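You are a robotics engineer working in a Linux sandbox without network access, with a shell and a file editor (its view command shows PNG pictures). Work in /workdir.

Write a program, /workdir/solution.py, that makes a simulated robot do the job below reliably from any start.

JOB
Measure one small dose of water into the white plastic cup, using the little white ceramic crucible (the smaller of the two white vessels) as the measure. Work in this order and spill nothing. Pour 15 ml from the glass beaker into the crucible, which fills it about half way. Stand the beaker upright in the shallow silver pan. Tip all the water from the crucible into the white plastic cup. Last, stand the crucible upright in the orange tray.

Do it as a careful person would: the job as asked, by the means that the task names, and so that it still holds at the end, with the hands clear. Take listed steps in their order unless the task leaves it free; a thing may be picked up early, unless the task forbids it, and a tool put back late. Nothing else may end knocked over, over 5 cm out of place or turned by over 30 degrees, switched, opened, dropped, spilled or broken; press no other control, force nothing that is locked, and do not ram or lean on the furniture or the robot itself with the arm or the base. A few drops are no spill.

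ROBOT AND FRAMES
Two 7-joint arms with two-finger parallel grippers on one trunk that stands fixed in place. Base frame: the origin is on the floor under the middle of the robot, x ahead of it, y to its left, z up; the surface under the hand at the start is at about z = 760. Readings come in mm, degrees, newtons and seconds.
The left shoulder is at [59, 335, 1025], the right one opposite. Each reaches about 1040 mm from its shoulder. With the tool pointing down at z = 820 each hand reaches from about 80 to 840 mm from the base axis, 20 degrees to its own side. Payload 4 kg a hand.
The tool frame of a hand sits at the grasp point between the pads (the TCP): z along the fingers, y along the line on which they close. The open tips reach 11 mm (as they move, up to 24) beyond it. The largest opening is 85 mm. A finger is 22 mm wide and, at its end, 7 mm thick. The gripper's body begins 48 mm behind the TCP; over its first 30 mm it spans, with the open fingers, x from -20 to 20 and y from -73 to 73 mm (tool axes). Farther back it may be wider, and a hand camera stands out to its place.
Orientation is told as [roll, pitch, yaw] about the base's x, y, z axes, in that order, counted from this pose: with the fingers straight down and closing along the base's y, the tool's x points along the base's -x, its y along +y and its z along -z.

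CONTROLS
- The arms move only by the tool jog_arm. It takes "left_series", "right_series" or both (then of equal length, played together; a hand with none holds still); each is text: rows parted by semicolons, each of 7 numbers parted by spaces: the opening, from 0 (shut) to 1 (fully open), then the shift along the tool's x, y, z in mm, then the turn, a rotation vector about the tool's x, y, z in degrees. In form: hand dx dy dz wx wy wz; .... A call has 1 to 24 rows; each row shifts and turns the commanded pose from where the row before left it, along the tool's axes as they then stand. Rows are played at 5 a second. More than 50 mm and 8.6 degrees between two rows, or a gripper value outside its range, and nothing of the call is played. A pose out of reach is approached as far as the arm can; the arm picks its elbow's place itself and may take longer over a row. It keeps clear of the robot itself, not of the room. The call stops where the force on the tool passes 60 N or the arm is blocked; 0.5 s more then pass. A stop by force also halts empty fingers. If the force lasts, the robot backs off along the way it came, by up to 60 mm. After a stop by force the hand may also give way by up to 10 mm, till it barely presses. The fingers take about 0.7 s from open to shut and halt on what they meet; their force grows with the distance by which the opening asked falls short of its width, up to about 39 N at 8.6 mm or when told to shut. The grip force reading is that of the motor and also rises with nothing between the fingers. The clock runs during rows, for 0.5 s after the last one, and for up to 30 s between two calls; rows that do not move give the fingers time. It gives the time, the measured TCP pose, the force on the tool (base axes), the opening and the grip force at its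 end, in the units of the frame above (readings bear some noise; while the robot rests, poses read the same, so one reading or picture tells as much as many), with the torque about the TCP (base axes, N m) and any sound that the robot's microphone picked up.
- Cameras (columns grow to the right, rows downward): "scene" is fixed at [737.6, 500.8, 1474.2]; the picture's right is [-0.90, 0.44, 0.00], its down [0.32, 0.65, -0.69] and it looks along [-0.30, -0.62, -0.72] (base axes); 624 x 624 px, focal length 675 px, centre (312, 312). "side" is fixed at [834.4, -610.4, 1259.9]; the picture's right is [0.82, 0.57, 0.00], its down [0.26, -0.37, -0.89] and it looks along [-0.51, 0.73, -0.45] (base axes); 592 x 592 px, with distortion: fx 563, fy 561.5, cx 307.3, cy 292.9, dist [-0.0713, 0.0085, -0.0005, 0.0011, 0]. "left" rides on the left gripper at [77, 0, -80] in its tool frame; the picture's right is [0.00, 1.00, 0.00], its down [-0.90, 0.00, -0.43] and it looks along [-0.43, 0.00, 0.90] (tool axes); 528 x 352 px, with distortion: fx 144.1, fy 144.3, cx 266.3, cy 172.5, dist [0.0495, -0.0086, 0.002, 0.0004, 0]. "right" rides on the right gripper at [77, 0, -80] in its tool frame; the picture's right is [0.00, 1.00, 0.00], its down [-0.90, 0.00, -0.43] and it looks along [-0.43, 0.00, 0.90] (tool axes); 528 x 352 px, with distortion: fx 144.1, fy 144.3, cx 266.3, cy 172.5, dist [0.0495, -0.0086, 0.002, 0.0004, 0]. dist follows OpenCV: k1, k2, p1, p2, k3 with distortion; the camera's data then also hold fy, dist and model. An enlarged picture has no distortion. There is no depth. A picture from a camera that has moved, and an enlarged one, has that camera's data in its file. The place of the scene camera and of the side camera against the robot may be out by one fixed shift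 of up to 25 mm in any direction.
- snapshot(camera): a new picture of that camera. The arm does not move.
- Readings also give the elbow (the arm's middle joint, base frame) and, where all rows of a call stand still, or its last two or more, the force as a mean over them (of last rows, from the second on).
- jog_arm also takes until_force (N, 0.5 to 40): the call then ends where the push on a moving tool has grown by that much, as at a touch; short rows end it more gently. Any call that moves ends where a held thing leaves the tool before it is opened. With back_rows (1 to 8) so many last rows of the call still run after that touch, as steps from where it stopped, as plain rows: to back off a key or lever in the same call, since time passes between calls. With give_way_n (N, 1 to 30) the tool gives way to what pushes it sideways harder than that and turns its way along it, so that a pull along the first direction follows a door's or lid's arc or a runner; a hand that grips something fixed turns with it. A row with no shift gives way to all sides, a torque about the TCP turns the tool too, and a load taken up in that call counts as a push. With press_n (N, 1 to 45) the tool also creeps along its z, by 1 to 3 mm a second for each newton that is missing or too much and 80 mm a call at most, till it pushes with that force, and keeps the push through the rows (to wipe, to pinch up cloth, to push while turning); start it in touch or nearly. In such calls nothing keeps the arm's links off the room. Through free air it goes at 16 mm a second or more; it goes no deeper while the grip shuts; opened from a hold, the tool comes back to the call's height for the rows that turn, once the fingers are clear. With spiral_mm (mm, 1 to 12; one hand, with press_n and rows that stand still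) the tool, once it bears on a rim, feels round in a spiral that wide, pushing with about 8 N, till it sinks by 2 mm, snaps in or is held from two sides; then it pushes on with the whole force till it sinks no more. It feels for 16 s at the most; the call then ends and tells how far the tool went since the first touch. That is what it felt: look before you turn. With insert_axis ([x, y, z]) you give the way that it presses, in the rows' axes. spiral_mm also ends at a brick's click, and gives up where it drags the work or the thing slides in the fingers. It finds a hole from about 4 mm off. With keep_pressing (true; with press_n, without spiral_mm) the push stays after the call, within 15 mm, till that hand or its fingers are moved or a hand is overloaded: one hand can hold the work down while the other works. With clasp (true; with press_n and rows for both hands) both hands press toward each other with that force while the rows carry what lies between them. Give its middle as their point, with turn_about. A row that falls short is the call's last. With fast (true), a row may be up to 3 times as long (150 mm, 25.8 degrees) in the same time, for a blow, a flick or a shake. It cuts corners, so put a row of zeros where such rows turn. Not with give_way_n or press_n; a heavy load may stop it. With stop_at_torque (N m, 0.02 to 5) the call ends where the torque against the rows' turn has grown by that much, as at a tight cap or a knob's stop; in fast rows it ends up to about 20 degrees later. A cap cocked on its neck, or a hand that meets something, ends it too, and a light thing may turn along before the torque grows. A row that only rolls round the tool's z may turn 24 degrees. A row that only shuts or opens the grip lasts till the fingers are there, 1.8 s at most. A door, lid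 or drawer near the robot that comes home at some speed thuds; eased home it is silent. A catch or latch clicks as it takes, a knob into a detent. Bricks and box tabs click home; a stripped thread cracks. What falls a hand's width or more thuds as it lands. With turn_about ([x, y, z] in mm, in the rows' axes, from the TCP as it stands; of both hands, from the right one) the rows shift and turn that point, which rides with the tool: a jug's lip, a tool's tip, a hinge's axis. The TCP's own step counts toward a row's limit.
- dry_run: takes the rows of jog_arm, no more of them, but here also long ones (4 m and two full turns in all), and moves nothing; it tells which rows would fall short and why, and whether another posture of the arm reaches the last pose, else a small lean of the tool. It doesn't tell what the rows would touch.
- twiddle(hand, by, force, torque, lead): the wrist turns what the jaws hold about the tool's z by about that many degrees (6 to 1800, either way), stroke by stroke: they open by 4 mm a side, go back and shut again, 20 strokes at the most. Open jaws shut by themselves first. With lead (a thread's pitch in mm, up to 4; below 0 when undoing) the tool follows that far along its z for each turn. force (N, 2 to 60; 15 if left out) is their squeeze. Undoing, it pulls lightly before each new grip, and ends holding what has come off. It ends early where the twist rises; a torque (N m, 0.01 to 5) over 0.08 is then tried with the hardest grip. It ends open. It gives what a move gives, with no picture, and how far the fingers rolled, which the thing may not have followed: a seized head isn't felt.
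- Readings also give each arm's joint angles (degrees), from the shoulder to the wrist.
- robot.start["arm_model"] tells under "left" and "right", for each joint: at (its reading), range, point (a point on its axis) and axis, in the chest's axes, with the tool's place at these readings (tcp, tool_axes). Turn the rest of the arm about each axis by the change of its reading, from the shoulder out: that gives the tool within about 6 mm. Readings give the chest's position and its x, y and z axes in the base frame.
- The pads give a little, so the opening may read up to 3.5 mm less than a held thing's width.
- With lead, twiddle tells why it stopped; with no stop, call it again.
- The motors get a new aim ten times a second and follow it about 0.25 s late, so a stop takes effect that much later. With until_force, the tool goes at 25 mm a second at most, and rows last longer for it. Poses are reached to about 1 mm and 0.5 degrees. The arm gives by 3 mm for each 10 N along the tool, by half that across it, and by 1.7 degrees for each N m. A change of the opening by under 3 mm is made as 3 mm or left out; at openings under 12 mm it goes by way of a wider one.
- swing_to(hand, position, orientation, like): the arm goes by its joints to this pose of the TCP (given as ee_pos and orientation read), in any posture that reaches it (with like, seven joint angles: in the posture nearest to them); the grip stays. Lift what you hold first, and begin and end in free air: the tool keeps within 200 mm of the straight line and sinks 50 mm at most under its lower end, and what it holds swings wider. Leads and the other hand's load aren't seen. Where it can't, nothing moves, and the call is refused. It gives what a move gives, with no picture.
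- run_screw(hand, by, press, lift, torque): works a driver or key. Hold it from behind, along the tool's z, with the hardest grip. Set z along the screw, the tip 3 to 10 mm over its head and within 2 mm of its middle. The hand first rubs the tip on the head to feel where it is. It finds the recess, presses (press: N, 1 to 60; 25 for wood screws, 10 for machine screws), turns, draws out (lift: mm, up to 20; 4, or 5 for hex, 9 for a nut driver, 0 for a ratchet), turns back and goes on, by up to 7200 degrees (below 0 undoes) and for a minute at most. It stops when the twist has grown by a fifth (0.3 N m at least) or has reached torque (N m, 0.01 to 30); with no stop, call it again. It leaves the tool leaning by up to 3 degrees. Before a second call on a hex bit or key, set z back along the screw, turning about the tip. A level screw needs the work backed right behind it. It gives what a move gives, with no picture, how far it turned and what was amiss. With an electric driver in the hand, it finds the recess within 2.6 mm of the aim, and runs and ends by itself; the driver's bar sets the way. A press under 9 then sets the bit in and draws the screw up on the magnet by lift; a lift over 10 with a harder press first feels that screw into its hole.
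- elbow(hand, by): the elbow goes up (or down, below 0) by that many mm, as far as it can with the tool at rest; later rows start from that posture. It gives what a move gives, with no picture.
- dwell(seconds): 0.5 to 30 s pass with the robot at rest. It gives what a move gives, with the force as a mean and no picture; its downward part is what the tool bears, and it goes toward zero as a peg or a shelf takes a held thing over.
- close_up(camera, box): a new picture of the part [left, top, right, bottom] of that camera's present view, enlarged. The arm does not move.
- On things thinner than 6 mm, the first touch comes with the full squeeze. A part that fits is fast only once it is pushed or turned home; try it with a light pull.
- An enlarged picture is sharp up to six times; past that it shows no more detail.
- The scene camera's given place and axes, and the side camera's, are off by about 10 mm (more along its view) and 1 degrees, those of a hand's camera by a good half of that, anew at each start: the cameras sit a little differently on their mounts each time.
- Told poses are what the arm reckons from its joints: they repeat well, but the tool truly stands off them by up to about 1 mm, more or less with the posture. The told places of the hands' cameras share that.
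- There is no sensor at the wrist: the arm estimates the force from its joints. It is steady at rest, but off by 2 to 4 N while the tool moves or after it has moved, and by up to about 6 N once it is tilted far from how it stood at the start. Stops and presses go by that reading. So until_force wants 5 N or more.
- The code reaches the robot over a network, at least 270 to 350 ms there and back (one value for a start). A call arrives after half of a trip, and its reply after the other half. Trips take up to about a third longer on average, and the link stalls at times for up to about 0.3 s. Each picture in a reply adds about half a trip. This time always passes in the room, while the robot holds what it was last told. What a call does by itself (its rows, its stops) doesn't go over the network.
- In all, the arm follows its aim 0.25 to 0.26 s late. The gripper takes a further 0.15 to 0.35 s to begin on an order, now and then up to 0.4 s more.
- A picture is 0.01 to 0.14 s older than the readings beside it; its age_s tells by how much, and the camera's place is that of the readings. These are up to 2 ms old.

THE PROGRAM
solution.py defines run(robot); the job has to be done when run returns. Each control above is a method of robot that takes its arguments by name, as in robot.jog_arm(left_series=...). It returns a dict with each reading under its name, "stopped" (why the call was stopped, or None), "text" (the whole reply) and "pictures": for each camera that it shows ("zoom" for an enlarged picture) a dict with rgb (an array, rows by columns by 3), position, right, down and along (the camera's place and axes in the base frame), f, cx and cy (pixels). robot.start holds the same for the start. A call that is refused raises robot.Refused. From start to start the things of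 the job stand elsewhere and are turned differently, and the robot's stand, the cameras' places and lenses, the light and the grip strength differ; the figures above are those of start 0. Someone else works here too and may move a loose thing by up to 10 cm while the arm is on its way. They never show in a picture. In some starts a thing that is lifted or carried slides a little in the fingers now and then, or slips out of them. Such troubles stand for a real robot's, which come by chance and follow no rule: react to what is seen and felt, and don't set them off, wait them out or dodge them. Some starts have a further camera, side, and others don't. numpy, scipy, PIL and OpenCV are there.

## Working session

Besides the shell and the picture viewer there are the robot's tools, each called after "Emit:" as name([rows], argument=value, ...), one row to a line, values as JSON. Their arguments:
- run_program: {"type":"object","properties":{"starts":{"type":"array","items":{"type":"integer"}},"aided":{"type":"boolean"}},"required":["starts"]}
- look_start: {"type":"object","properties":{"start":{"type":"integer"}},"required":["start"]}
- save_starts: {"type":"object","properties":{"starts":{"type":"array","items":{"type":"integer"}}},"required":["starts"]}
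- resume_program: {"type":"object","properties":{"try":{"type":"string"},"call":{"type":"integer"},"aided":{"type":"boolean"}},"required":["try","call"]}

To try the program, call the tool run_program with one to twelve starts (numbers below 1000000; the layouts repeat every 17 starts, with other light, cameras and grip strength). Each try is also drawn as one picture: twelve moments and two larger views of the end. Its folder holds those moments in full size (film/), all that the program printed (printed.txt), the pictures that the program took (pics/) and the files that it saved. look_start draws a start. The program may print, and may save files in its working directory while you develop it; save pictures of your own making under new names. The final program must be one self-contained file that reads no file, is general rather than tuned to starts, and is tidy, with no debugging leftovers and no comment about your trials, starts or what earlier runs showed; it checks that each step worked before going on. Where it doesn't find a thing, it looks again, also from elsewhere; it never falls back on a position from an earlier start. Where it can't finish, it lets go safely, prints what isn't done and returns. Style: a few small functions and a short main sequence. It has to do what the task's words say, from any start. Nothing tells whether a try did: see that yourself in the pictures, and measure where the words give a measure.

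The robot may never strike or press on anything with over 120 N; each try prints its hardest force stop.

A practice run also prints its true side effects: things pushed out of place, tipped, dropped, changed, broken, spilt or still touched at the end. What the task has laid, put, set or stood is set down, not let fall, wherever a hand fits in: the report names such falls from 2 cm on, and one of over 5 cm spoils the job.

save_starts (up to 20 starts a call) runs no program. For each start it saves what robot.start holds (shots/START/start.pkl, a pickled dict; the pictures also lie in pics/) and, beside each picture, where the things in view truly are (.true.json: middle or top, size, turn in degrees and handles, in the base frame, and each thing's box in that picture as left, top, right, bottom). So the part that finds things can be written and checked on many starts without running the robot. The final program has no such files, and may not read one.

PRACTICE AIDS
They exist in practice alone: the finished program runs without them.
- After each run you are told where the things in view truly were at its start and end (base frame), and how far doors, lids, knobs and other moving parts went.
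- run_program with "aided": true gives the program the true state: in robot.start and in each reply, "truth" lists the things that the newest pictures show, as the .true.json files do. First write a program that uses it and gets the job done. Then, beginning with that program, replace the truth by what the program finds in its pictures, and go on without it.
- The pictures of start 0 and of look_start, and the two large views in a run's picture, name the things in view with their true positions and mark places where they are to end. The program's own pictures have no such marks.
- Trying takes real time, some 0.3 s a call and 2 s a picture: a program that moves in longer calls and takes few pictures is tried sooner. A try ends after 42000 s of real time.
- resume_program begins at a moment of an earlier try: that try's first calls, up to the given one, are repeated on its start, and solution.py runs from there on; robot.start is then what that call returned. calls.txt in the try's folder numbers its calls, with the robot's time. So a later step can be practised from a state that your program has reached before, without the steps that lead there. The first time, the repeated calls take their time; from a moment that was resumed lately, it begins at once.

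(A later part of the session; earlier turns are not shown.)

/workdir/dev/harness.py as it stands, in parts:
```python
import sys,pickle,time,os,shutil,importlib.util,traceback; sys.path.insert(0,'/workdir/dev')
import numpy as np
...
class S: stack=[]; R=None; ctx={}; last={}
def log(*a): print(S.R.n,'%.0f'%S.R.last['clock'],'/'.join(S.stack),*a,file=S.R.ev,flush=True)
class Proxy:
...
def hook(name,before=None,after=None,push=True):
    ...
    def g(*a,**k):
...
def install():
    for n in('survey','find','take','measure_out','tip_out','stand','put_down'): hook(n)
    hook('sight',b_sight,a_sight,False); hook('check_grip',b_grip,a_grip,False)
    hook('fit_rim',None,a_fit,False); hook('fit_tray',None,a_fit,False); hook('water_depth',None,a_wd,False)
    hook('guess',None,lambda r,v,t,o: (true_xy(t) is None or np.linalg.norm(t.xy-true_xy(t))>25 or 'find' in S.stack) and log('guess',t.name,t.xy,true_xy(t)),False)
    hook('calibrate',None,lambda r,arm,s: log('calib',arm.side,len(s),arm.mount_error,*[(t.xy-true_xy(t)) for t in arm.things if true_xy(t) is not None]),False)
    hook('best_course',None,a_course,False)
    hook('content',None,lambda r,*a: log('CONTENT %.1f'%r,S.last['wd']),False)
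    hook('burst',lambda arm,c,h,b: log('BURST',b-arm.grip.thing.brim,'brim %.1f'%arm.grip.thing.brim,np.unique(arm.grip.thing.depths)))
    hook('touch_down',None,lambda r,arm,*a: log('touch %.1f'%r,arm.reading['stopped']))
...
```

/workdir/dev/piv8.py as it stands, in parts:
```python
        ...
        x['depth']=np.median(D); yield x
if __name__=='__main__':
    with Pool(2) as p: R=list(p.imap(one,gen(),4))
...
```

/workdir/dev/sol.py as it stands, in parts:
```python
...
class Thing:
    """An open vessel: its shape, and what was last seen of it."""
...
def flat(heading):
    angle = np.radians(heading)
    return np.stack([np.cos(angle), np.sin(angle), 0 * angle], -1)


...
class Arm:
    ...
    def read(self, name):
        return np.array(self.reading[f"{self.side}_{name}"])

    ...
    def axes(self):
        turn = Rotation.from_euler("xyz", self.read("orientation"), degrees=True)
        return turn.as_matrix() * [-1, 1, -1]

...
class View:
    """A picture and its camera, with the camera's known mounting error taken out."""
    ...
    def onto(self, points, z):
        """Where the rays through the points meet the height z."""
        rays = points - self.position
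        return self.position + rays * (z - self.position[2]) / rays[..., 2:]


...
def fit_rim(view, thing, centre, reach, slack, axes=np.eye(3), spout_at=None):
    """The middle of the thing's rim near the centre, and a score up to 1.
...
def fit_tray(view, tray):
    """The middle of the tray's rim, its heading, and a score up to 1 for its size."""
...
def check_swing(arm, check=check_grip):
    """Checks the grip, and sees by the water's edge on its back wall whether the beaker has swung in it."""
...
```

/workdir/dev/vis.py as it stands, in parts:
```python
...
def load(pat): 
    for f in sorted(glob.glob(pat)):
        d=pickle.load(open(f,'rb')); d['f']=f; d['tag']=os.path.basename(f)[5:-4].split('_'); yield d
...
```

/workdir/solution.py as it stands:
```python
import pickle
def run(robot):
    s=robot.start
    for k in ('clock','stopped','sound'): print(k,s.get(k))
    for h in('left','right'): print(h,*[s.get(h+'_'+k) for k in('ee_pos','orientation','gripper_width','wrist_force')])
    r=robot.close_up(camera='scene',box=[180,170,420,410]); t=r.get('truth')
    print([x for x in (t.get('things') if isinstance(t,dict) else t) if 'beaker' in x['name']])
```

```bash
cd /workdir; cp dev/stub_harness.py solution.py; cat solution.py; sed -i "s/hook('check_grip',b_grip,a_grip,False)/hook('see_grip',b_grip,a_grip,False); hook('check_grip',None,None,False)/" dev/harness.py; python3 - <<'E'
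import sys; sys.path.insert(0,'/workdir/dev')
s=open('/workdir/dev/harness.py').read()
s=s.replace("hook('see_grip',b_grip,a_grip,False); hook('check_grip',None,None,False)","hook('see_grip',b_grip,a_grip,False); hook('check_grip',None,None,False); sol.check_swing.__defaults__=(sol.check_grip,)")
s=s.replace("""    hook('burst',lambda arm,c,h,b: log('BURST',b-arm.grip.thing.brim,'brim %.1f'%arm.grip.thing.brim,np.unique(arm.grip.thing.depths)))""",
"""    def b_burst(arm,c,h,b):
        log('BURST',b-arm.grip.thing.brim,'brim %.1f'%arm.grip.thing.brim,np.unique(arm.grip.thing.depths)); g=arm.grip
        pickle.dump(dict(n=S.R.n,side=arm.side,err=arm.mount_error,lean=g.lean,rim=g.rim,twist=g.twist,depths=list(g.thing.depths),xy=c.xy,heading=h,top=b,armheading=arm.heading,truth=S.R.truth),open('burst%03d.pkl'%S.R.n,'wb'))
    hook('burst',b_burst)""")
open('/workdir/dev/harness.py','w').write(s)
E
ls dev/RIG
```

```text
import sys; sys.path.insert(0,'/workdir/dev')
from harness import runls: cannot access 'dev/RIG': No such file or directory
```

Emit:
run_program(starts=[167,168,172,165,174,162], aided=true)

```text
start 167: the program ran to its end; ended at 407 s after 192 calls; force stops 0; side effects: none; picture: runs/041_start167/film.png
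truly, at the start (base frame, mm): lab beaker middle [392.0, -64.0, 807.0], turned 12.0 degrees; crucible middle [395.0, -175.0, 780.0], turned 130.0 degrees; weighing pan middle [595.0, 10.0, 768.0], turned 103.0 degrees; plastic cup middle [390.0, 45.0, 790.0], turned -22.0 degrees; small sample tray middle [580.0, 171.0, 772.0], turned 78.0 degrees
truly, at the end (base frame, mm): lab beaker middle [595.0, 13.0, 811.0], turned -78.0 degrees; crucible middle [580.0, 170.0, 784.0], turned -125.0 degrees; weighing pan middle [595.0, 10.0, 767.0], turned 103.0 degrees; plastic cup middle [390.0, 45.0, 790.0], turned -22.0 degrees; small sample tray middle [580.0, 171.0, 772.0], turned 78.0 degrees; bench cloth middle [363.0, 618.0, 901.0], its own corners [[250.0, 707.0, 901.0], [272.0, 511.0, 901.0], [469.0, 532.0, 901.0], [447.0, 728.0, 901.0]], 100% lying open; keyboard middle [510.0, -540.0, 773.0], turned -87.0 degrees; focus knob middle [410.0, 760.0, 948.0], turned to 0.0 degrees (shut 0.0, open 270.0); metallurgical microscope power switch middle [335.0, 800.0, 941.0], turned to -0.0 degrees (shut 0.0, open 24.0); flat monitor middle [760.0, -600.0, 920.0], turned -93.0 degrees
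truly, parts that move: focus knob turns from 0 (shut) to 270 (open) degrees: 0 at the start, 0 to 0 on the way, 0 at the end; metallurgical microscope power switch turns from 0 (shut) to 24 (open) degrees: -0 at the start, -0 to -0 on the way, -0 at the end
13.8 ml are in the crucible
calls 188 clock 406 real 1052

start 168: the program ran to its end; ended at 408 s after 199 calls; force stops 0; side effects: none; picture: runs/041_start168/film.png
truly, at the start (base frame, mm): lab beaker middle [636.0, -234.0, 807.0], turned -9.0 degrees; crucible middle [490.0, -95.0, 780.0], turned 114.0 degrees; weighing pan middle [764.0, -253.0, 768.0], turned -112.0 degrees; plastic cup middle [550.0, 240.0, 790.0], turned -15.0 degrees; small sample tray middle [626.0, -76.0, 772.0], turned -35.0 degrees; keyboard middle [560.0, -590.0, 773.0], turned -87.0 degrees
truly, at the end (base frame, mm): lab beaker middle [767.0, -252.0, 811.0], turned -152.0 degrees; crucible middle [627.0, -76.0, 784.0], turned 85.0 degrees; weighing pan middle [764.0, -253.0, 767.0], turned -112.0 degrees; plastic cup middle [550.0, 240.0, 790.0], turned -15.0 degrees; small sample tray middle [626.0, -76.0, 772.0], turned -35.0 degrees; bench cloth middle [413.0, 568.0, 901.0], its own corners [[300.0, 657.0, 901.0], [322.0, 461.0, 901.0], [519.0, 482.0, 901.0], [497.0, 678.0, 901.0]], 100% lying open; keyboard middle [560.0, -590.0, 773.0], turned -87.0 degrees
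truly, parts that move: focus knob turns from 0 (shut) to 270 (open) degrees: 0 at the start, 0 to 0 on the way, 0 at the end; metallurgical microscope power switch turns from 0 (shut) to 24 (open) degrees: -0 at the start, -0 to -0 on the way, -0 at the end; microscope lamp knob turns from 0 (shut) to 120 (open) degrees: 0 at the start, 0 to 0 on the way, 0 at the end
15.2 ml are in the crucible
calls 195 clock 408 real 1139

start 172: the program ran to its end; ended at 524 s after 253 calls; force stops 0; side effects: none; picture: runs/041_start172/film.png
truly, at the start (base frame, mm): lab beaker middle [505.0, -203.0, 807.0], turned -172.0 degrees; crucible middle [721.0, -17.0, 780.0], turned 0.0 degrees; weighing pan middle [705.0, -127.0, 768.0], turned -46.0 degrees; plastic cup middle [488.0, 58.0, 790.0], turned 89.0 degrees; small sample tray middle [533.0, 239.0, 772.0], turned 159.0 degrees; bench cloth middle [413.0, 618.0, 901.0], its own corners [[300.0, 707.0, 901.0], [322.0, 511.0, 901.0], [519.0, 532.0, 901.0], [497.0, 728.0, 901.0]], 100% lying open
truly, at the end (base frame, mm): lab beaker middle [702.0, -122.0, 811.0], turned 137.0 degrees; crucible middle [533.0, 238.0, 784.0], turned 74.0 degrees; weighing pan middle [701.0, -123.0, 767.0], turned -46.0 degrees; plastic cup middle [488.0, 58.0, 790.0], turned 89.0 degrees; small sample tray middle [533.0, 239.0, 772.0], turned 159.0 degrees; bench cloth middle [413.0, 618.0, 901.0], its own corners [[300.0, 707.0, 901.0], [322.0, 511.0, 901.0], [519.0, 532.0, 901.0], [497.0, 728.0, 901.0]], 100% lying open; keyboard middle [560.0, -540.0, 773.0], turned -87.0 degrees; focus knob middle [460.0, 760.0, 948.0], turned to 0.0 degrees (shut 0.0, open 270.0); metallurgical microscope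 power switch middle [385.0, 800.0, 941.0], turned to -0.0 degrees (shut 0.0, open 24.0)
truly, parts that move: focus knob turns from 0 (shut) to 270 (open) degrees: 0 at the start, 0 to 0 on the way, 0 at the end; metallurgical microscope power switch turns from 0 (shut) to 24 (open) degrees: -0 at the start, -0 to -0 on the way, -0 at the end
14.2 ml are in the crucible
calls 249 clock 523 real 1625

start 165: the program ran to its end; ended at 407 s after 201 calls; force stops 0; side effects: none; picture: runs/041_start165/film.png
truly, at the start (base frame, mm): lab beaker middle [532.0, 71.0, 807.0], turned 77.0 degrees; crucible middle [495.0, -29.0, 780.0], turned 40.0 degrees; weighing pan middle [643.0, -196.0, 768.0], turned 110.0 degrees; plastic cup middle [432.0, 147.0, 790.0], turned -147.0 degrees; small sample tray middle [686.0, 129.0, 772.0], turned -100.0 degrees
truly, at the end (base frame, mm): lab beaker middle [645.0, -197.0, 811.0], turned 105.0 degrees; crucible middle [685.0, 129.0, 784.0], turned 12.0 degrees; weighing pan middle [643.0, -196.0, 767.0], turned 110.0 degrees; plastic cup middle [432.0, 147.0, 790.0], turned -147.0 degrees; small sample tray middle [686.0, 129.0, 772.0], turned -100.0 degrees; bench cloth middle [363.0, 618.0, 901.0], its own corners [[250.0, 707.0, 901.0], [272.0, 511.0, 901.0], [469.0, 532.0, 901.0], [447.0, 728.0, 901.0]], 100% lying open; keyboard middle [510.0, -540.0, 773.0], turned -87.0 degrees; focus knob middle [410.0, 760.0, 948.0], turned to 0.0 degrees (shut 0.0, open 270.0); metallurgical microscope power switch middle [335.0, 800.0, 941.0], turned to -0.0 degrees (shut 0.0, open 24.0); flat monitor middle [760.0, -600.0, 920.0], turned -93.0 degrees
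truly, parts that move: focus knob turns from 0 (shut) to 270 (open) degrees: 0 at the start, 0 to 0 on the way, 0 at the end; metallurgical microscope power switch turns from 0 (shut) to 24 (open) degrees: -0 at the start, -0 to -0 on the way, -0 at the end
15.1 ml are in the crucible
calls 197 clock 406 real 1196

start 174: the program ran to its end; ended at 313 s after 158 calls; force stops 0; side effects: crucible a does not stay where it was left; picture: runs/041_start174/film.png
truly, at the start (base frame, mm): lab beaker middle [596.0, -82.0, 807.0], turned -175.0 degrees; crucible middle [541.0, 134.0, 780.0], turned 166.0 degrees; weighing pan middle [597.0, -211.0, 768.0], turned -148.0 degrees; plastic cup middle [482.0, 252.0, 790.0], turned -115.0 degrees; small sample tray middle [389.0, 117.0, 772.0], turned 164.0 degrees; bench cloth middle [363.0, 618.0, 901.0], its own corners [[250.0, 707.0, 901.0], [272.0, 511.0, 901.0], [469.0, 532.0, 901.0], [447.0, 728.0, 901.0]], 100% lying open
truly, at the end (base frame, mm): lab beaker middle [599.0, -213.0, 811.0], turned 140.0 degrees; crucible middle [586.0, 256.0, 781.0], turned -175.0 degrees; weighing pan middle [597.0, -211.0, 767.0], turned -148.0 degrees; plastic cup middle [482.0, 252.0, 790.0], turned -115.0 degrees; small sample tray middle [389.0, 117.0, 772.0], turned 164.0 degrees; keyboard middle [510.0, -540.0, 773.0], turned -87.0 degrees; bench cloth middle [363.0, 618.0, 901.0], its own corners [[250.0, 707.0, 901.0], [272.0, 511.0, 901.0], [469.0, 532.0, 901.0], [447.0, 728.0, 901.0]], 100% lying open; flat monitor middle [760.0, -600.0, 920.0], turned -93.0 degrees
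truly, parts that move: focus knob turns from 0 (shut) to 270 (open) degrees: 0 at the start, 0 to 0 on the way, 0 at the end; metallurgical microscope power switch turns from 0 (shut) to 24 (open) degrees: -0 at the start, -0 to -0 on the way, -0 at the end
14.8 ml are in the crucible
Stopped: the left arm did not get to [ 584.  300.   -1. -155.   35.    0.]. Not done: tip the water into the cup; stand the crucible in the tray
calls 154 clock 313 real 864

start 162: the program ran to its end; ended at 1201 s after 585 calls; force stops 0; side effects: none; picture: runs/041_start162/film.png
truly, at the start (base frame, mm): lab beaker middle [485.0, -241.0, 807.0], turned 4.0 degrees; crucible middle [459.0, -98.0, 780.0], turned -78.0 degrees; weighing pan middle [692.0, -53.0, 768.0], turned 137.0 degrees; plastic cup middle [690.0, 252.0, 790.0], turned -122.0 degrees; small sample tray middle [792.0, 128.0, 772.0], turned 146.0 degrees; bench cloth middle [413.0, 568.0, 901.0], its own corners [[300.0, 657.0, 901.0], [321.0, 461.0, 901.0], [519.0, 482.0, 901.0], [497.0, 678.0, 901.0]], 100% lying open
truly, at the end (base frame, mm): lab beaker middle [693.0, -52.0, 811.0], turned -98.0 degrees; crucible middle [597.0, 236.0, 780.0], turned -18.0 degrees; weighing pan middle [692.0, -53.0, 767.0], turned 137.0 degrees; plastic cup middle [690.0, 252.0, 790.0], turned -122.0 degrees; small sample tray middle [792.0, 128.0, 772.0], turned 146.0 degrees; keyboard middle [560.0, -590.0, 773.0], turned -87.0 degrees; bench cloth middle [413.0, 568.0, 901.0], its own corners [[300.0, 657.0, 901.0], [321.0, 461.0, 901.0], [519.0, 482.0, 901.0], [497.0, 678.0, 901.0]], 100% lying open
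truly, parts that move: focus knob turns from 0 (shut) to 270 (open) degrees: 0 at the start, 0 to 0 on the way, 0 at the end; metallurgical microscope power switch turns from 0 (shut) to 24 (open) degrees: -0 at the start, -0 to -0 on the way, -0 at the end
Looking again: the spout points another way
14.9 ml are in the crucible
Taking it afresh: the crucible has slid too far
Looking again: the cup is not where it was
Looking again: the cup is not where it was
Looking again: the cup is not where it was
Looking again: the cup is not where it was
Taking it afresh: the crucible has slid too far
Looking again: the cup is not where it was
Looking again: the cup is not where it was
Looking again: the cup is not where it was
Looking again: the cup is not where it was
Looking again: the cup is not where it was
Looking again: the cup is not where it was
Looking again: the cup is not where it was
Looking again: the cup is not where it was
Looking again: the cup is not where it was
Looking again: the cup is not where it was
Looking again: the cup is not where it was
Looking again: the cup is not where it was
Looking again: the cup is not where it was
Looking again: the cup is not where it was
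Looking again: the cup is not where it was
Looking again: the cup is not where it was
Stopped: the left arm did not get to [ 693.  273.  910. -100.   45.    0.]. Not done: tip the water into the cup; stand the crucible in the tray
calls 581 clock 1201 real 4355
```

```bash
cd /workdir/runs; tail -14 041_start174/ev.txt | cut -c1-230; tail -12 041_start174/log.txt | cut -c1-330; echo; grep -n "" 041_start162/ev.txt | sed -n '72,125p' | cut -c1-200
```

```text
119 231 stand/find sight l pan OK sc 0.33 [ 597.4 -211.4] err [ 0.4 -0.4] dz 0.7 
123 241  plan left cost 1.46 lee 14 lean 35 (0 h-45) (0 h-115) (20 h-85) (0 h-115)
123 241  plan right cost 203.01 lee -256 lean 45 (0 h45) (0 h95) (20 h-40) (-20 h-40)
125 257  plan left cost 1.38 lee 13 lean 35 (0 h-114) (20 h-84) (0 h-114)
129 269 take sight l crucible OK sc 0.52 [542.2 134.3] err [1.2 0.3] dz 1.2 
131 272 take sight l crucible OK sc 0.48 [541.4 134.2] err [0.4 0.2] dz 0.9 
134 278 take sight l crucible OK sc 0.53 [541.4 134.5] err [0.4 0.5] dz 1.7 
137 282 take grip crucible sc 0.46 slide [-0.2  0.  -0.3] tw 0 L34.8 w 40.5 err [-0.4  0.2 -0.1] tilt 0/0 
139 285 take grip crucible sc 0.46 slide [-0.3  0.  -0.2] tw 0 L34.8 w 40.5 err [-1.   0.2 -0.6] tilt 1/1 
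139 285  plan left cost 1.08 lee 13 lean 34.80016358707327 (20 h-84) (0 h-114)
144 296 tip_out RAISE Trouble the left arm did not get to [ 584.  300.   -1. -155.   35.    0.]
145 298 put_down plan left cost 0.62 lee 17 lean 34.80016358707327 (0 h-124)
148 302 put_down grip crucible sc 0.46 slide [  0.6   0.  -10.7] tw 0 L34.8 w 38.5 err [ 0.7  1.4 -0.8] tilt 8/0 
151 307 put_down/touch_down touch 1.2 stopped in row 3 (left hand): the force on the tool changed by as much as was asked; the commanded pose now lies on the row's line, as far along as the tool got
142 291.2 tip_out jog_arm left [541.8, 135.7, 805.2] [0.1, 35.3, 65.5] [-20.8, 63.3, -47.9, 81.0, 9.1, 57.1, 99.2] 40.5 [1.3, 0.7, -1.9] None 
143 294.8 tip_out jog_arm left [585.5, 293.9, 820.0] [-0.9, 35.0, 24.7] [-15.9, 74.8, -47.2, 40.5, 24.4, 104.2, 141.5] 38.7 [-0.9, -7.5, 23.9] None 
144 296.2 tip_out jog_arm left [586.2, 297.4, 809.8] [-1.1, 34.7, 24.7] [-16.4, 75.4, -46.8, 41.1, 24.7, 102.9, 142.0] 38.5 [5.3, -11.2, 30.8] None 
145 297.9 put_down jog_arm left [586.0, 297.9, 809.7] [-1.0, 34.7, 24.8] [-16.4, 75.3, -46.8, 41.1, 24.7, 103.0, 141.9] 38.5 [5.2, -10.5, 30.8] None 
146 300.6 put_down jog_arm left [585.1, 270.1, 803.3] [1.4, 33.2, 56.3] [-25.1, 68.9, -46.1, 61.1, 15.1, 80.1, 115.2] 38.5 [-2.0, 11.6, 31.0] None 
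147 302.0 put_down jog_arm left [586.1, 254.0, 803.2] [0.1, 34.6, 55.9] [-24.7, 69.4, -46.9, 61.6, 14.1, 78.9, 114.9] 38.5 [2.1, 10.8, 24.5] None 
149 304.3 put_down/touch_down jog_arm left [586.0, 253.1, 803.0] [-0.1, 34.9, 55.9] [-24.8, 69.6, -47.0, 61.5, 13.9, 78.9, 115.0] 38.5 [1.6, 9.0, 24.4] None 
150 305.5 put_down/touch_down jog_arm left [586.0, 252.8, 803.0] [-0.2, 35.0, 55.3] [-24.7, 69.8, -47.1, 61.2, 14.0, 79.3, 115.4] 38.5 [1.1, 7.8, 24.2] None 
151 307.0 put_down/touch_down jog_arm left [586.1, 252.8, 802.9] [-0.5, 35.0, 55.1] [-24.9, 69.6, -47.2, 61.5, 13.9, 78.9, 115.6] 38.5 [0.5, 0.7, -0.4] stopped in row 3 (left hand): the force on the tool changed by as much as was asked; the commanded pose now lies on the row's line, as far along as the tool got 
152 309.2 put_down jog_arm left [586.2, 252.8, 802.9] [-0.5, 35.0, 55.2] [-24.9, 69.6, -47.2, 61.5, 13.9, 79.0, 115.6] 57.2 [0.7, 0.7, -0.4] None 
153 311.8 put_down jog_arm left [611.0, 288.3, 864.5] [-0.5, 35.0, 55.1] [-24.5, 67.9, -47.5, 49.7, 12.9, 91.6, 117.3] 57.2 [2.3, -0.6, 0.0] None 
154 313.2 put_down jog_arm left [610.6, 288.2, 909.6] [-0.5, 35.0, 55.1] [-24.0, 65.0, -48.2, 47.0, 11.5, 96.3, 116.0] 57.2 [1.8, 0.0, -2.4] None 

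72:146 292  plan right cost 324.96 lee -644 lean 55 (0 h45) (0 h-45) (-20 h90) (20 h30)
73:146 292  plan left cost 1.96 lee 12 lean 35 (0 h-45) (0 h-75) (20 h-105) (0 h44)
74:146 292  plan right cost 328.98 lee -651 lean 45 (0 h45) (0 h-45) (0 h15) (-20 h30)
75:148 317  plan left cost 1.85 lee 12 lean 35 (0 h-134) (0 h-104) (0 h45)
76:152 331 take sight l crucible OK sc 0.37 [465.  -98.9] err [ 6.  -0.9] dz 4.2 
77:154 334 take sight l crucible OK sc 0.36 [465.8 -97.9] err [6.8 0.1] dz 0.1 
78:157 340 take sight l crucible OK sc 0.32 [ 463.2 -100.1] err [ 4.2 -2.1] dz -4.3 
79:160 344 take grip crucible sc 0.45 slide [ 3.8  0.  -8.5] tw 0 L35.2 w 39.4 err [-3.2  4.8 -8.3] tilt 2/1 
80:160 344 take RAISE Slipped the crucible has slid too far
81:161 347 put_down plan left cost 0.13 lee 28 lean 35.20016442054485 (0 h-134)
82:163 350 put_down grip crucible sc 0.48 slide [ 3.1  0.  -8.8] tw 0 L35.2 w 38.6 err [-2.8  4.5 -9.1] tilt 2/0 
83:166 358 put_down/touch_down touch -8.7 stopped in row 16 (left hand): the force on the tool changed by as much as was asked; the commanded pose now lies on the row's line, as far along as the tool 
84:170 365 find sight l crucible OK sc 0.53 [ 467.9 -103.6] err [ 5.9 -0.6] dz -9.0 
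85:170 365  plan left cost 2.03 lee 8 lean 35 (0 h-124) (0 h-109) (0 h40)
86:174 376 take sight l crucible OK sc 0.51 [ 468.1 -102.8] err [6.1 0.2] dz -9.1 
87:176 378 take sight l crucible OK sc 0.51 [ 467.9 -102.3] err [5.9 0.7] dz -8.6 
88:179 385 take sight l crucible OK sc 0.54 [ 466.4 -103.8] err [ 4.4 -0.8] dz -8.1 
89:182 389 take grip crucible sc 0.43 slide [ 2.2  0.  -0.5] tw 0 L35.4 w 40.2 err [-2.7  4.8 -0.1] tilt 1/1 
90:184 392 take grip crucible sc 0.43 slide [ 2.4  0.  -0.3] tw 0 L35.4 w 40.2 err [-2.4  4.5 -0.3] tilt 1/0 
91:184 392  plan left cost 1.74 lee 8 lean 35.40004120622384 (0 h-109) (0 h40)
92:188 405 tip_out sight l cup OK sc 0.57 [691.  256.7] err [1.  4.7] dz -0.1 
93:189 405 tip_out grip crucible sc 0.39 slide [ 2.4  0.  -0.2] tw 0 L35.4 w 40.2 err [-2.8  3.7 -0.2] tilt 1/0 
94:191 411 tip_out grip crucible sc 0.37 slide [2.4 0.  0.2] tw 0 L35.4 w 40.2 err [-2.7  4.5  0.2] tilt 16/16 
95:193 415 tip_out grip crucible sc 0.38 slide [2.5 0.  0.4] tw 0 L35.4 w 40.2 err [-2.4  4.3  0.5] tilt 15/15 
96:195 418 tip_out grip crucible sc 0.38 slide [2.3 0.  0.1] tw 0 L35.4 w 40.2 err [-2.6  4.7 -0.5] tilt 22/22 
97:196 418 tip_out sight l cup OK sc 0.37 [695.5 252.2] err [5.5 0.2] dz -0.5 
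98:196 418 tip_out RAISE Moved the cup is not where it was
99:199 424 find sight l cup OK sc 0.29 [695.8 252.3] err [5.8 0.3] dz -1.4 
100:199 424  plan left cost 1.83 lee 3 lean 35.40004120622384 (0 h-109) (0 h40)
101:202 431 tip_out sight l cup OK sc 0.58 [690.9 257. ] err [0.9 5. ] dz -0.1 
102:203 431 tip_out grip crucible sc 0.37 slide [2.3 0.  0.8] tw 0 L35.4 w 39.8 err [-2.7  3.9  0.4] tilt 1/0 
103:205 438 tip_out grip crucible sc 0.36 slide [3.8 0.  0. ] tw 0 L35.4 w 38.6 err [-2.2  4.7 -0.4] tilt 16/16 
104:207 441 tip_out grip crucible sc 0.37 slide [ 4.6  0.  -0.4] tw 0 L35.4 w 38.6 err [-2.6  5.  -0.4] tilt 16/16 
105:209 444 tip_out grip crucible sc 0.38 slide [ 4.   0.  -0.1] tw 0 L35.4 w 38.6 err [-2.2  4.3  0.4] tilt 23/22 
106:210 444 tip_out sight l cup OK sc 0.37 [695.3 252.1] err [5.3 0.1] dz -0.3 
107:210 444 tip_out RAISE Moved the cup is not where it was
108:213 451 find sight l cup OK sc 0.32 [695.9 252.3] err [5.9 0.3] dz 0.4 
109:213 451  plan left cost 2.42 lee 2 lean 35.40004120622384 (0 h-109) (0 h40)
110:216 458 tip_out sight l cup OK sc 0.56 [690.9 256.8] err [0.9 4.8] dz -0.0 
111:217 458 tip_out grip crucible sc 0.42 slide [ 3.8  0.  -0.4] tw 0 L35.4 w 38.2 err [-2.5  3.8 -0.7] tilt 1/0 
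112:219 464 tip_out grip crucible sc 0.41 slide [ 4.3  0.  -0.8] tw 0 L35.4 w 38.2 err [-2.1  4.4 -0.6] tilt 16/16 
113:221 468 tip_out grip crucible sc 0.34 slide [ 4.5  0.  -0. ] tw 0 L35.4 w 38.2 err [-2.   5.   0.3] tilt 16/16 
114:223 471 tip_out grip crucible sc 0.38 slide [3.9 0.  0.2] tw 0 L35.4 w 38.2 err [-1.9  4.6  0.3] tilt 23/22 
115:224 471 tip_out sight l cup OK sc 0.37 [695.2 252.3] err [5.2 0.3] dz -0.6 
116:224 471 tip_out RAISE Moved the cup is not where it was
117:227 477 find sight l cup OK sc 0.32 [695.7 252. ] err [ 5.7 -0. ] dz -1.6 
118:227 477  plan left cost 2.86 lee 3 lean 35.40004120622384 (0 h-109) (0 h40)
119:230 484 tip_out sight l cup OK sc 0.57 [691.1 256.9] err [1.1 4.9] dz -0.3 
120:231 484 tip_out grip crucible sc 0.48 slide [3.3 0.  4.5] tw 0 L35.4 w 37.8 err [-2.2  4.4 -0.6] tilt 3/0 
121:233 491 tip_out grip crucible sc 0.43 slide [3.2 0.  4.5] tw 0 L35.4 w 37.8 err [-1.7  4.9 -0.2] tilt 16/16 
122:235 494 tip_out grip crucible sc 0.39 slide [3.2 0.  4.5] tw 0 L35.4 w 37.8 err [-1.7  5.4 -0.4] tilt 16/16 
123:237 497 tip_out grip crucible sc 0.43 slide [3.1 0.  4.7] tw 0 L35.4 w 37.8 err [-2.3  5.1  0.3] tilt 23/22 
124:238 497 tip_out sight l cup OK sc 0.38 [695.5 252.1] err [5.5 0.1] dz -0.7 
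125:238 497 tip_out RAISE Moved the cup is not where it was
```

```bash
cd /workdir/runs; sed -n '1,36p' 041_start162/ev.txt | cut -c1-200; grep -h calib 025_start162/ev.txt; tail -8 041_start162/ev.txt | cut -c1-200; tail -12 041_start162/log.txt | cut -c1-200|head -8
```

```text
14 31 survey sight l tray OK sc 0.66 [779.7 124.9] err [-12.3  -3.1] dz 0.0 
14 31 survey sight l beaker no sc -1.00 [ 480. -234.] err [-7.   6.9]  
15 31 survey sight l pan OK sc 0.58 [684.5 -48.2] err [-7.5  4.8] dz -10.0 
16 31 survey sight l cup OK sc 0.49 [680.3 242.3] err [-9.7 -9.7] dz -15.1 
17 31 survey sight l crucible OK sc 0.36 [460.6 -89.3] err [1.6 8.7] dz -1.4 
20 40 survey sight l tray no sc -1.00 [779.7 124.9] err [-12.3  -3.1]  
20 40 survey sight l beaker no sc -1.00 [ 480. -234.] err [-7.   6.9]  
21 40 survey sight l pan OK sc 0.29 [666.4 -38.7] err [-25.6  14.3] dz -2.6 
22 40 survey sight l cup OK sc 0.25 [665.  241.6] err [-25.  -10.4] dz -1.6 
22 40 survey sight l crucible no sc -1.00 [460.6 -89.3] err [1.6 8.7]  
26 47 survey sight l tray no sc -0.53 [779.7 124.9] err [-12.3  -3.1]  
26 47 survey sight l beaker no sc -1.00 [ 480. -234.] err [-7.   6.9]  
27 47 survey sight l pan no sc 0.24 [666.4 -38.7] err [-25.6  14.3]  
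28 47 survey sight l cup no sc 0.15 [665.  241.6] err [-25.  -10.4]  
29 47 survey sight l crucible OK sc 0.36 [455.1 -84.4] err [-3.9 13.6] dz 2.5 
29 47 survey calib left 7 [-2.2  4.3  0.5  0.1 -1.   0.1] [-16.6   3.1] [-7.   6.9] [-14.2  14.3] [-12.1  -3.3] [-1.2 19.4]
37 70 survey sight r tray OK sc 0.67 [778.3 117.7] err [-13.7 -10.3] dz 0.0 
38 70 survey sight r beaker OK sc 0.40 [ 484.9 -232.1] err [-2.1  8.8] dz -2.6 head 132/-176 depth None
39 70 survey sight r pan OK sc 0.53 [683.  -55.1] err [-9.  -2.1] dz -11.8 
39 70 survey sight r cup no sc -1.00 [677.9 248.7] err [-12.1  -3.3]  
40 70 survey sight r crucible OK sc 0.45 [460.7 -97.5] err [1.7 0.5] dz -2.2 
43 78 survey sight r tray no sc -1.00 [778.3 117.7] err [-13.7 -10.3]  
44 78 survey sight r beaker no sc 0.13 [ 484.9 -232.1] err [-2.1  8.8]  
45 78 survey sight r pan OK sc 0.39 [678.9 -59.6] err [-13.1  -6.6] dz -4.7 
45 78 survey sight r cup no sc -1.00 [677.9 248.7] err [-12.1  -3.3]  
46 78 survey sight r crucible OK sc 0.38 [ 453.2 -100.7] err [-5.8 -2.7] dz -1.3 
50 86 survey sight r tray no sc -2.04 [778.3 117.7] err [-13.7 -10.3]  
51 86 survey sight r beaker OK sc 0.43 [ 483.1 -241.1] err [-3.9 -0.2] dz -1.2 head -180/-176 depth None
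52 86 survey sight r pan OK sc 0.25 [686.7 -57.5] err [-5.3 -4.5] dz -1.3 
53 86 survey sight r cup OK sc 0.46 [683.7 237.7] err [ -6.3 -14.3] dz -2.9 
54 86 survey sight r crucible OK sc 0.36 [ 459.1 -102.7] err [ 0.1 -4.7] dz -7.2 
54 86 survey calib right 10 [ 3.8  0.  -3.7  0.2 -0.  -0.1] [-8.1 -8.6] [-2.4  2.6] [-5.3 -4.3] [-4.4 -6.6] [ 0.2 -1.9]
61 111 survey/find sight r beaker OK sc 0.43 [ 482.9 -237.7] err [-4.1  3.2] dz -1.8 head 99/-176 depth None
63 118  plan left cost 89.49 lee -164 lean 0 (0 h-45) (40 h99) (0 h69) (0 h24)
63 118  plan right cost 0.63 lee 29 lean 30 (0 h45) (20 h99) (0 h84) (20 h69)
65 128  plan right cost 0.52 lee 29 lean 30 (20 h99) (0 h84) (20 h69)
27 44 survey calib left 6 [ -0.6   0.9 -12.3   0.1  -0.9   0.1] [0.5 0.8] [-7.   6.9] [-2.4  2.3] [0.8 2. ] [-2.   4.4]
52 83 survey calib right 9 [ 4.2 -0.2 -3.7  0.2 -0.1 -0. ] [-8.  -8.8] [-2.3  2.4] [-5.4 -4.5] [-4.4 -7.9] [ 0.4 -2.3]
565 1166 tip_out grip crucible sc 0.40 slide [ 0.2  0.  -0.6] tw 0 L45.4 w 41.0 err [-2.2  3.8  0.4] tilt 23/24 
566 1166 tip_out sight l cup OK sc 0.33 [695.1 253.4] err [5.1 1.4] dz -0.7 
566 1166 tip_out RAISE Moved the cup is not where it was
569 1173  STOPPED stopped in row 2 (left hand): the arm was blocked (forearm on something outside); the commanded pose is now the measured one
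569 1173  RAISE Trouble the left arm did not get to [ 693.  273.  910. -100.   45.    0.]
570 1175 put_down plan left cost 1.41 lee 21 lean 45.400043628999796 (20 h19)
575 1187 put_down grip crucible sc 0.46 slide [ 0.3  0.  -0.8] tw 0 L45.4 w 41.0 err [-2.7  3.5 -0.4] tilt 0/0 
578 1195 put_down/touch_down touch 0.1 stopped in row 15 (left hand): the force on the tool changed by as much as was asked; the commanded pose now lies on the row's line, as far along as the tool got
569 1173.1  jog_arm left [690.2, 268.4, 915.2] [-0.2, 45.2, 79.4] [-26.3, 74.8, -62.7, 36.0, 14.1, 91.8, 95.7] 41.0 [4.3, 1.2, -1.5] stopped in row 2 (left hand): the arm was blocked (forearm on somet
570 1174.8 put_down jog_arm left [690.3, 268.5, 915.1] [-0.2, 45.2, 79.3] [-26.3, 74.7, -62.7, 36.1, 14.1, 91.7, 95.7] 41.0 [4.3, 1.2, -1.6] None 
571 1176.5 put_down swing_to left [690.0, 268.1, 915.1] [0.0, 45.2, 79.6] [-25.3, 72.0, -52.8, 37.0, 4.8, 90.8, 98.9] 41.0 [3.8, 1.6, -2.9] None 
572 1178.1 put_down swing_to left [690.3, 268.1, 915.5] [-0.1, 45.2, 79.5] [-23.5, 69.9, -42.5, 37.0, -4.5, 91.0, 102.6] 41.0 [2.9, 0.2, -2.4] None 
573 1182.4 put_down jog_arm left [643.2, 252.1, 910.1] [0.0, 45.3, 138.6] [-39.6, 43.1, -46.5, 107.9, -28.3, 9.2, 78.6] 41.0 [2.0, 3.1, -1.0] None 
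574 1186.6 put_down jog_arm left [594.4, 234.5, 910.8] [0.0, 45.2, -160.5] [-2.0, 35.7, -41.1, 118.3, -81.2, -53.3, 51.8] 41.0 [-1.5, 1.0, -1.9] None 
576 1188.9 put_down/touch_down jog_arm left [594.4, 234.6, 910.8] [0.3, 45.7, -160.4] [-1.9, 35.8, -41.0, 118.8, -80.2, -53.5, 50.7] 41.0 [-0.7, 1.0, -0.8] None 
577 1191.2 put_down/touch_down jog_arm left [594.9, 235.3, 836.2] [-0.2, 45.7, -160.6] [1.2, 46.7, -37.4, 121.0, -67.8, -58.5, 37.7] 41.0 [-2.4, -0.8, 1.0] None 
```

```bash
cd /workdir/dev; grep -h "calib" ../runs/02[015]*/ev.txt ../runs/041*/ev.txt | python3 -c "
import sys,re,numpy as np
E=np.array([re.search(r'\[(.*?)\]',l)[1].split() for l in sys.stdin],float); print(len(E),E.std(0).round(2),abs(E).max(0),E.mean(0).round(2))"
cat > calfit.py <<'E'
# fits of all survey close-ups at several slacks, cached
import glob,pickle,numpy as np,sys,re,os; from sol import *
NM={'beaker':'lab beaker','crucible':'crucible','cup':'plastic cup','pan':'weighing pan','tray':'small sample tray'}
def th(d): return Thing(**{k:v for k,v in d.items() if k in Thing.__dataclass_fields__ and k!='others'})
runs=sorted(glob.glob('../runs/025*')+glob.glob('../runs/041*')+glob.glob('../runs/021*')+glob.glob('../runs/020_start116'))[int(sys.argv[1])::2]
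out={}
for run in runs:
    for f in sorted(glob.glob(run+'/p[0-9]*_surve_*_?*.pkl')):
        d=pickle.load(open(f,'rb')); c=d['ctx']
        if not c or c['err'].any() or NM[c['name']] not in d['truth']: continue
        t=th(c['thing']); v=View(d['pic']); x=d['truth'][NM[t.name]]; true=np.r_[x['centre'][:2],t.top[2]]-(2*flat(x['yaw']+180) if t.spout else 0)
        if t.name=='tray': r=fit_tray(v,t); fits={s:(r[0],r[2]) for s in(16,28)}
        else: fits={s:fit_rim(v,t,t.top,30,s) for s in(16,28)}
        pic={k:d['pic'][k] for k in('position','right','down','along')}
        out.setdefault((run[8:],d['kw']['camera']),[]).append(dict(f=f,name=t.name,guess=t.top,true=true,fits=fits,pic=pic))
    pickle.dump(out,open('/tmp/cal%s.pkl'%sys.argv[1],'wb'))
E
(OMP_NUM_THREADS=1 timeout 570 python3 calfit.py 0 & OMP_NUM_THREADS=1 timeout 570 python3 calfit.py 1; wait); ls -la /tmp/cal?.pkl
```

```text
84 [3.27 3.75 6.65 0.39 0.34 0.29] [ 9.2 11.4 18.8  2.5  1.   1.3] [ 0.24  0.37 -1.25 -0.09 -0.04 -0.02]
-rw-r--r-- 1 agent agent 229224 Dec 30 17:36 /tmp/cal0.pkl
-rw-r--r-- 1 agent agent 206498 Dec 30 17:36 /tmp/cal1.pkl
```

```bash
cd /workdir/dev; cat > caleval.py <<'E'
import pickle,numpy as np,sys; from sol import *
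np.set_printoptions(suppress=True,precision=1,linewidth=200)
D={**pickle.load(open('/tmp/cal0.pkl','rb')),**pickle.load(open('/tmp/cal1.pkl','rb'))}
N=['tray','beaker','pan','cup','crucible']
def cal(S,prior,known=False,start=np.zeros(6),losses=("soft_l1","cauchy"),ts=50):
    base={n:(s['true'] if known else View(s['pic']).onto(r,s['true'][2])) for s,r in S for n in[s['name']]}
    def misses(u):
        res=[u[:6]/prior,u[6:]/(1 if known else ts)]
        for s,rim in S:
            v,t=View(s['pic']),View(s['pic'],u[:6]); seen=(rim-v.position)@v.axes; place=base[s['name']]+np.r_[u[6:].reshape(-1,2)[N.index(s['name'])],0]
            ray,d=(place-t.position)@t.axes,np.linalg.norm(seen); aside,bey=np.cross(ray,seen)/d/.6,100*(np.linalg.norm(ray)/d-1)
            res.append(.3*aside if s['name']=='tray' else np.r_[aside,bey])
        return np.concatenate(res)
    u=np.r_[start,np.zeros(10)]
    for l in losses: r=least_squares(misses,u,loss=l); u=r.x
    return u[:6],r.cost
def at(e,p=np.array([0,15,140.])): return e[:3]+Rotation.from_rotvec(e[3:],degrees=True).apply(p)
if __name__=='__main__':
  R=[]
  for k,L in D.items():
    S={s:[(x,x['fits'][s][0]) for x in L if x['fits'][s][1]>=.25] for s in(16,28)}
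    ref,_=cal(S[28]+S[16],[4,4,8,.4,.4,.4],True)
    good=lambda x,r: np.linalg.norm(View(x['pic'],ref).position+View(x['pic'],ref).axes@((r-View(x['pic']).position)@View(x['pic']).axes)-x['true'])<6
    out=[cal(S[16],[5,5,5,.5,.5,.5])[0],cal(S[16],[4,4,8,.4,.4,.4])[0],cal(S[28],[4,4,8,.4,.4,.4])[0]]
    e=[np.linalg.norm(at(o)-at(ref)) for o in out]; R.append(e)
    if max(e)>3: print(k,ref,[(sum(good(*p) for p in S[s] if p[0]['name']!='tray'),sum(p[0]['name']!='tray' for p in S[s])) for s in(16,28)],np.array(e),flush=True)
  R=np.array(R); print(len(R),R.mean(0).round(2).tolist(),R.max(0),(R>4).sum(0))
E
time python3 caleval.py
```

```text
('020_start116', 'right') [ 1.2 -8.7 14.7  0.2 -0.2  0. ] [(np.int64(4), 8), (np.int64(9), 11)] [10.9 10.6  0.2]
('021_start129', 'left') [ 3.  -1.4 12.9 -0.6  0.1 -0.3] [(np.int64(2), 6), (np.int64(6), 6)] [3.4 3.3 0.5]
('041_start174', 'right') [ -5.    3.3 -11.5  -0.5   0.2   0.3] [(np.int64(3), 8), (np.int64(5), 8)] [3.3 2.8 0.7]
('021_start128', 'right') [  5.2   2.8 -10.6   0.4   0.5  -0.4] [(np.int64(2), 7), (np.int64(3), 7)] [7.8 1.  0.8]
('021_start132', 'left') [-3.  -0.9  8.6  0.1  0.5 -0.2] [(np.int64(7), 9), (np.int64(8), 10)] [4.4 0.4 0.6]
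('025_start162', 'right') [ 3.4 -1.1 -9.4  0.3 -0.2 -0. ] [(np.int64(1), 8), (np.int64(4), 8)] [5.9 5.9 1. ]
('041_start162', 'left') [  0.5  -1.  -12.   -0.1  -0.5  -0.2] [(np.int64(2), 6), (np.int64(4), 6)] [14.   8.4  1.2]
('041_start162', 'right') [ 3.3 -1.7 -9.8  0.1 -0.2 -0.1] [(np.int64(2), 9), (np.int64(5), 9)] [6.4 6.2 0.8]
('041_start172', 'right') [ -2.3   5.1 -18.8   0.5   0.3   0.2] [(np.int64(3), 7), (np.int64(4), 8)] [7.2 5.1 0.7]
62 [1.74, 1.4, 0.54] [14.  10.6  2.1] [7 5 0]
real	0m58.358s
user	0m58.252s
sys	0m0.067s
```

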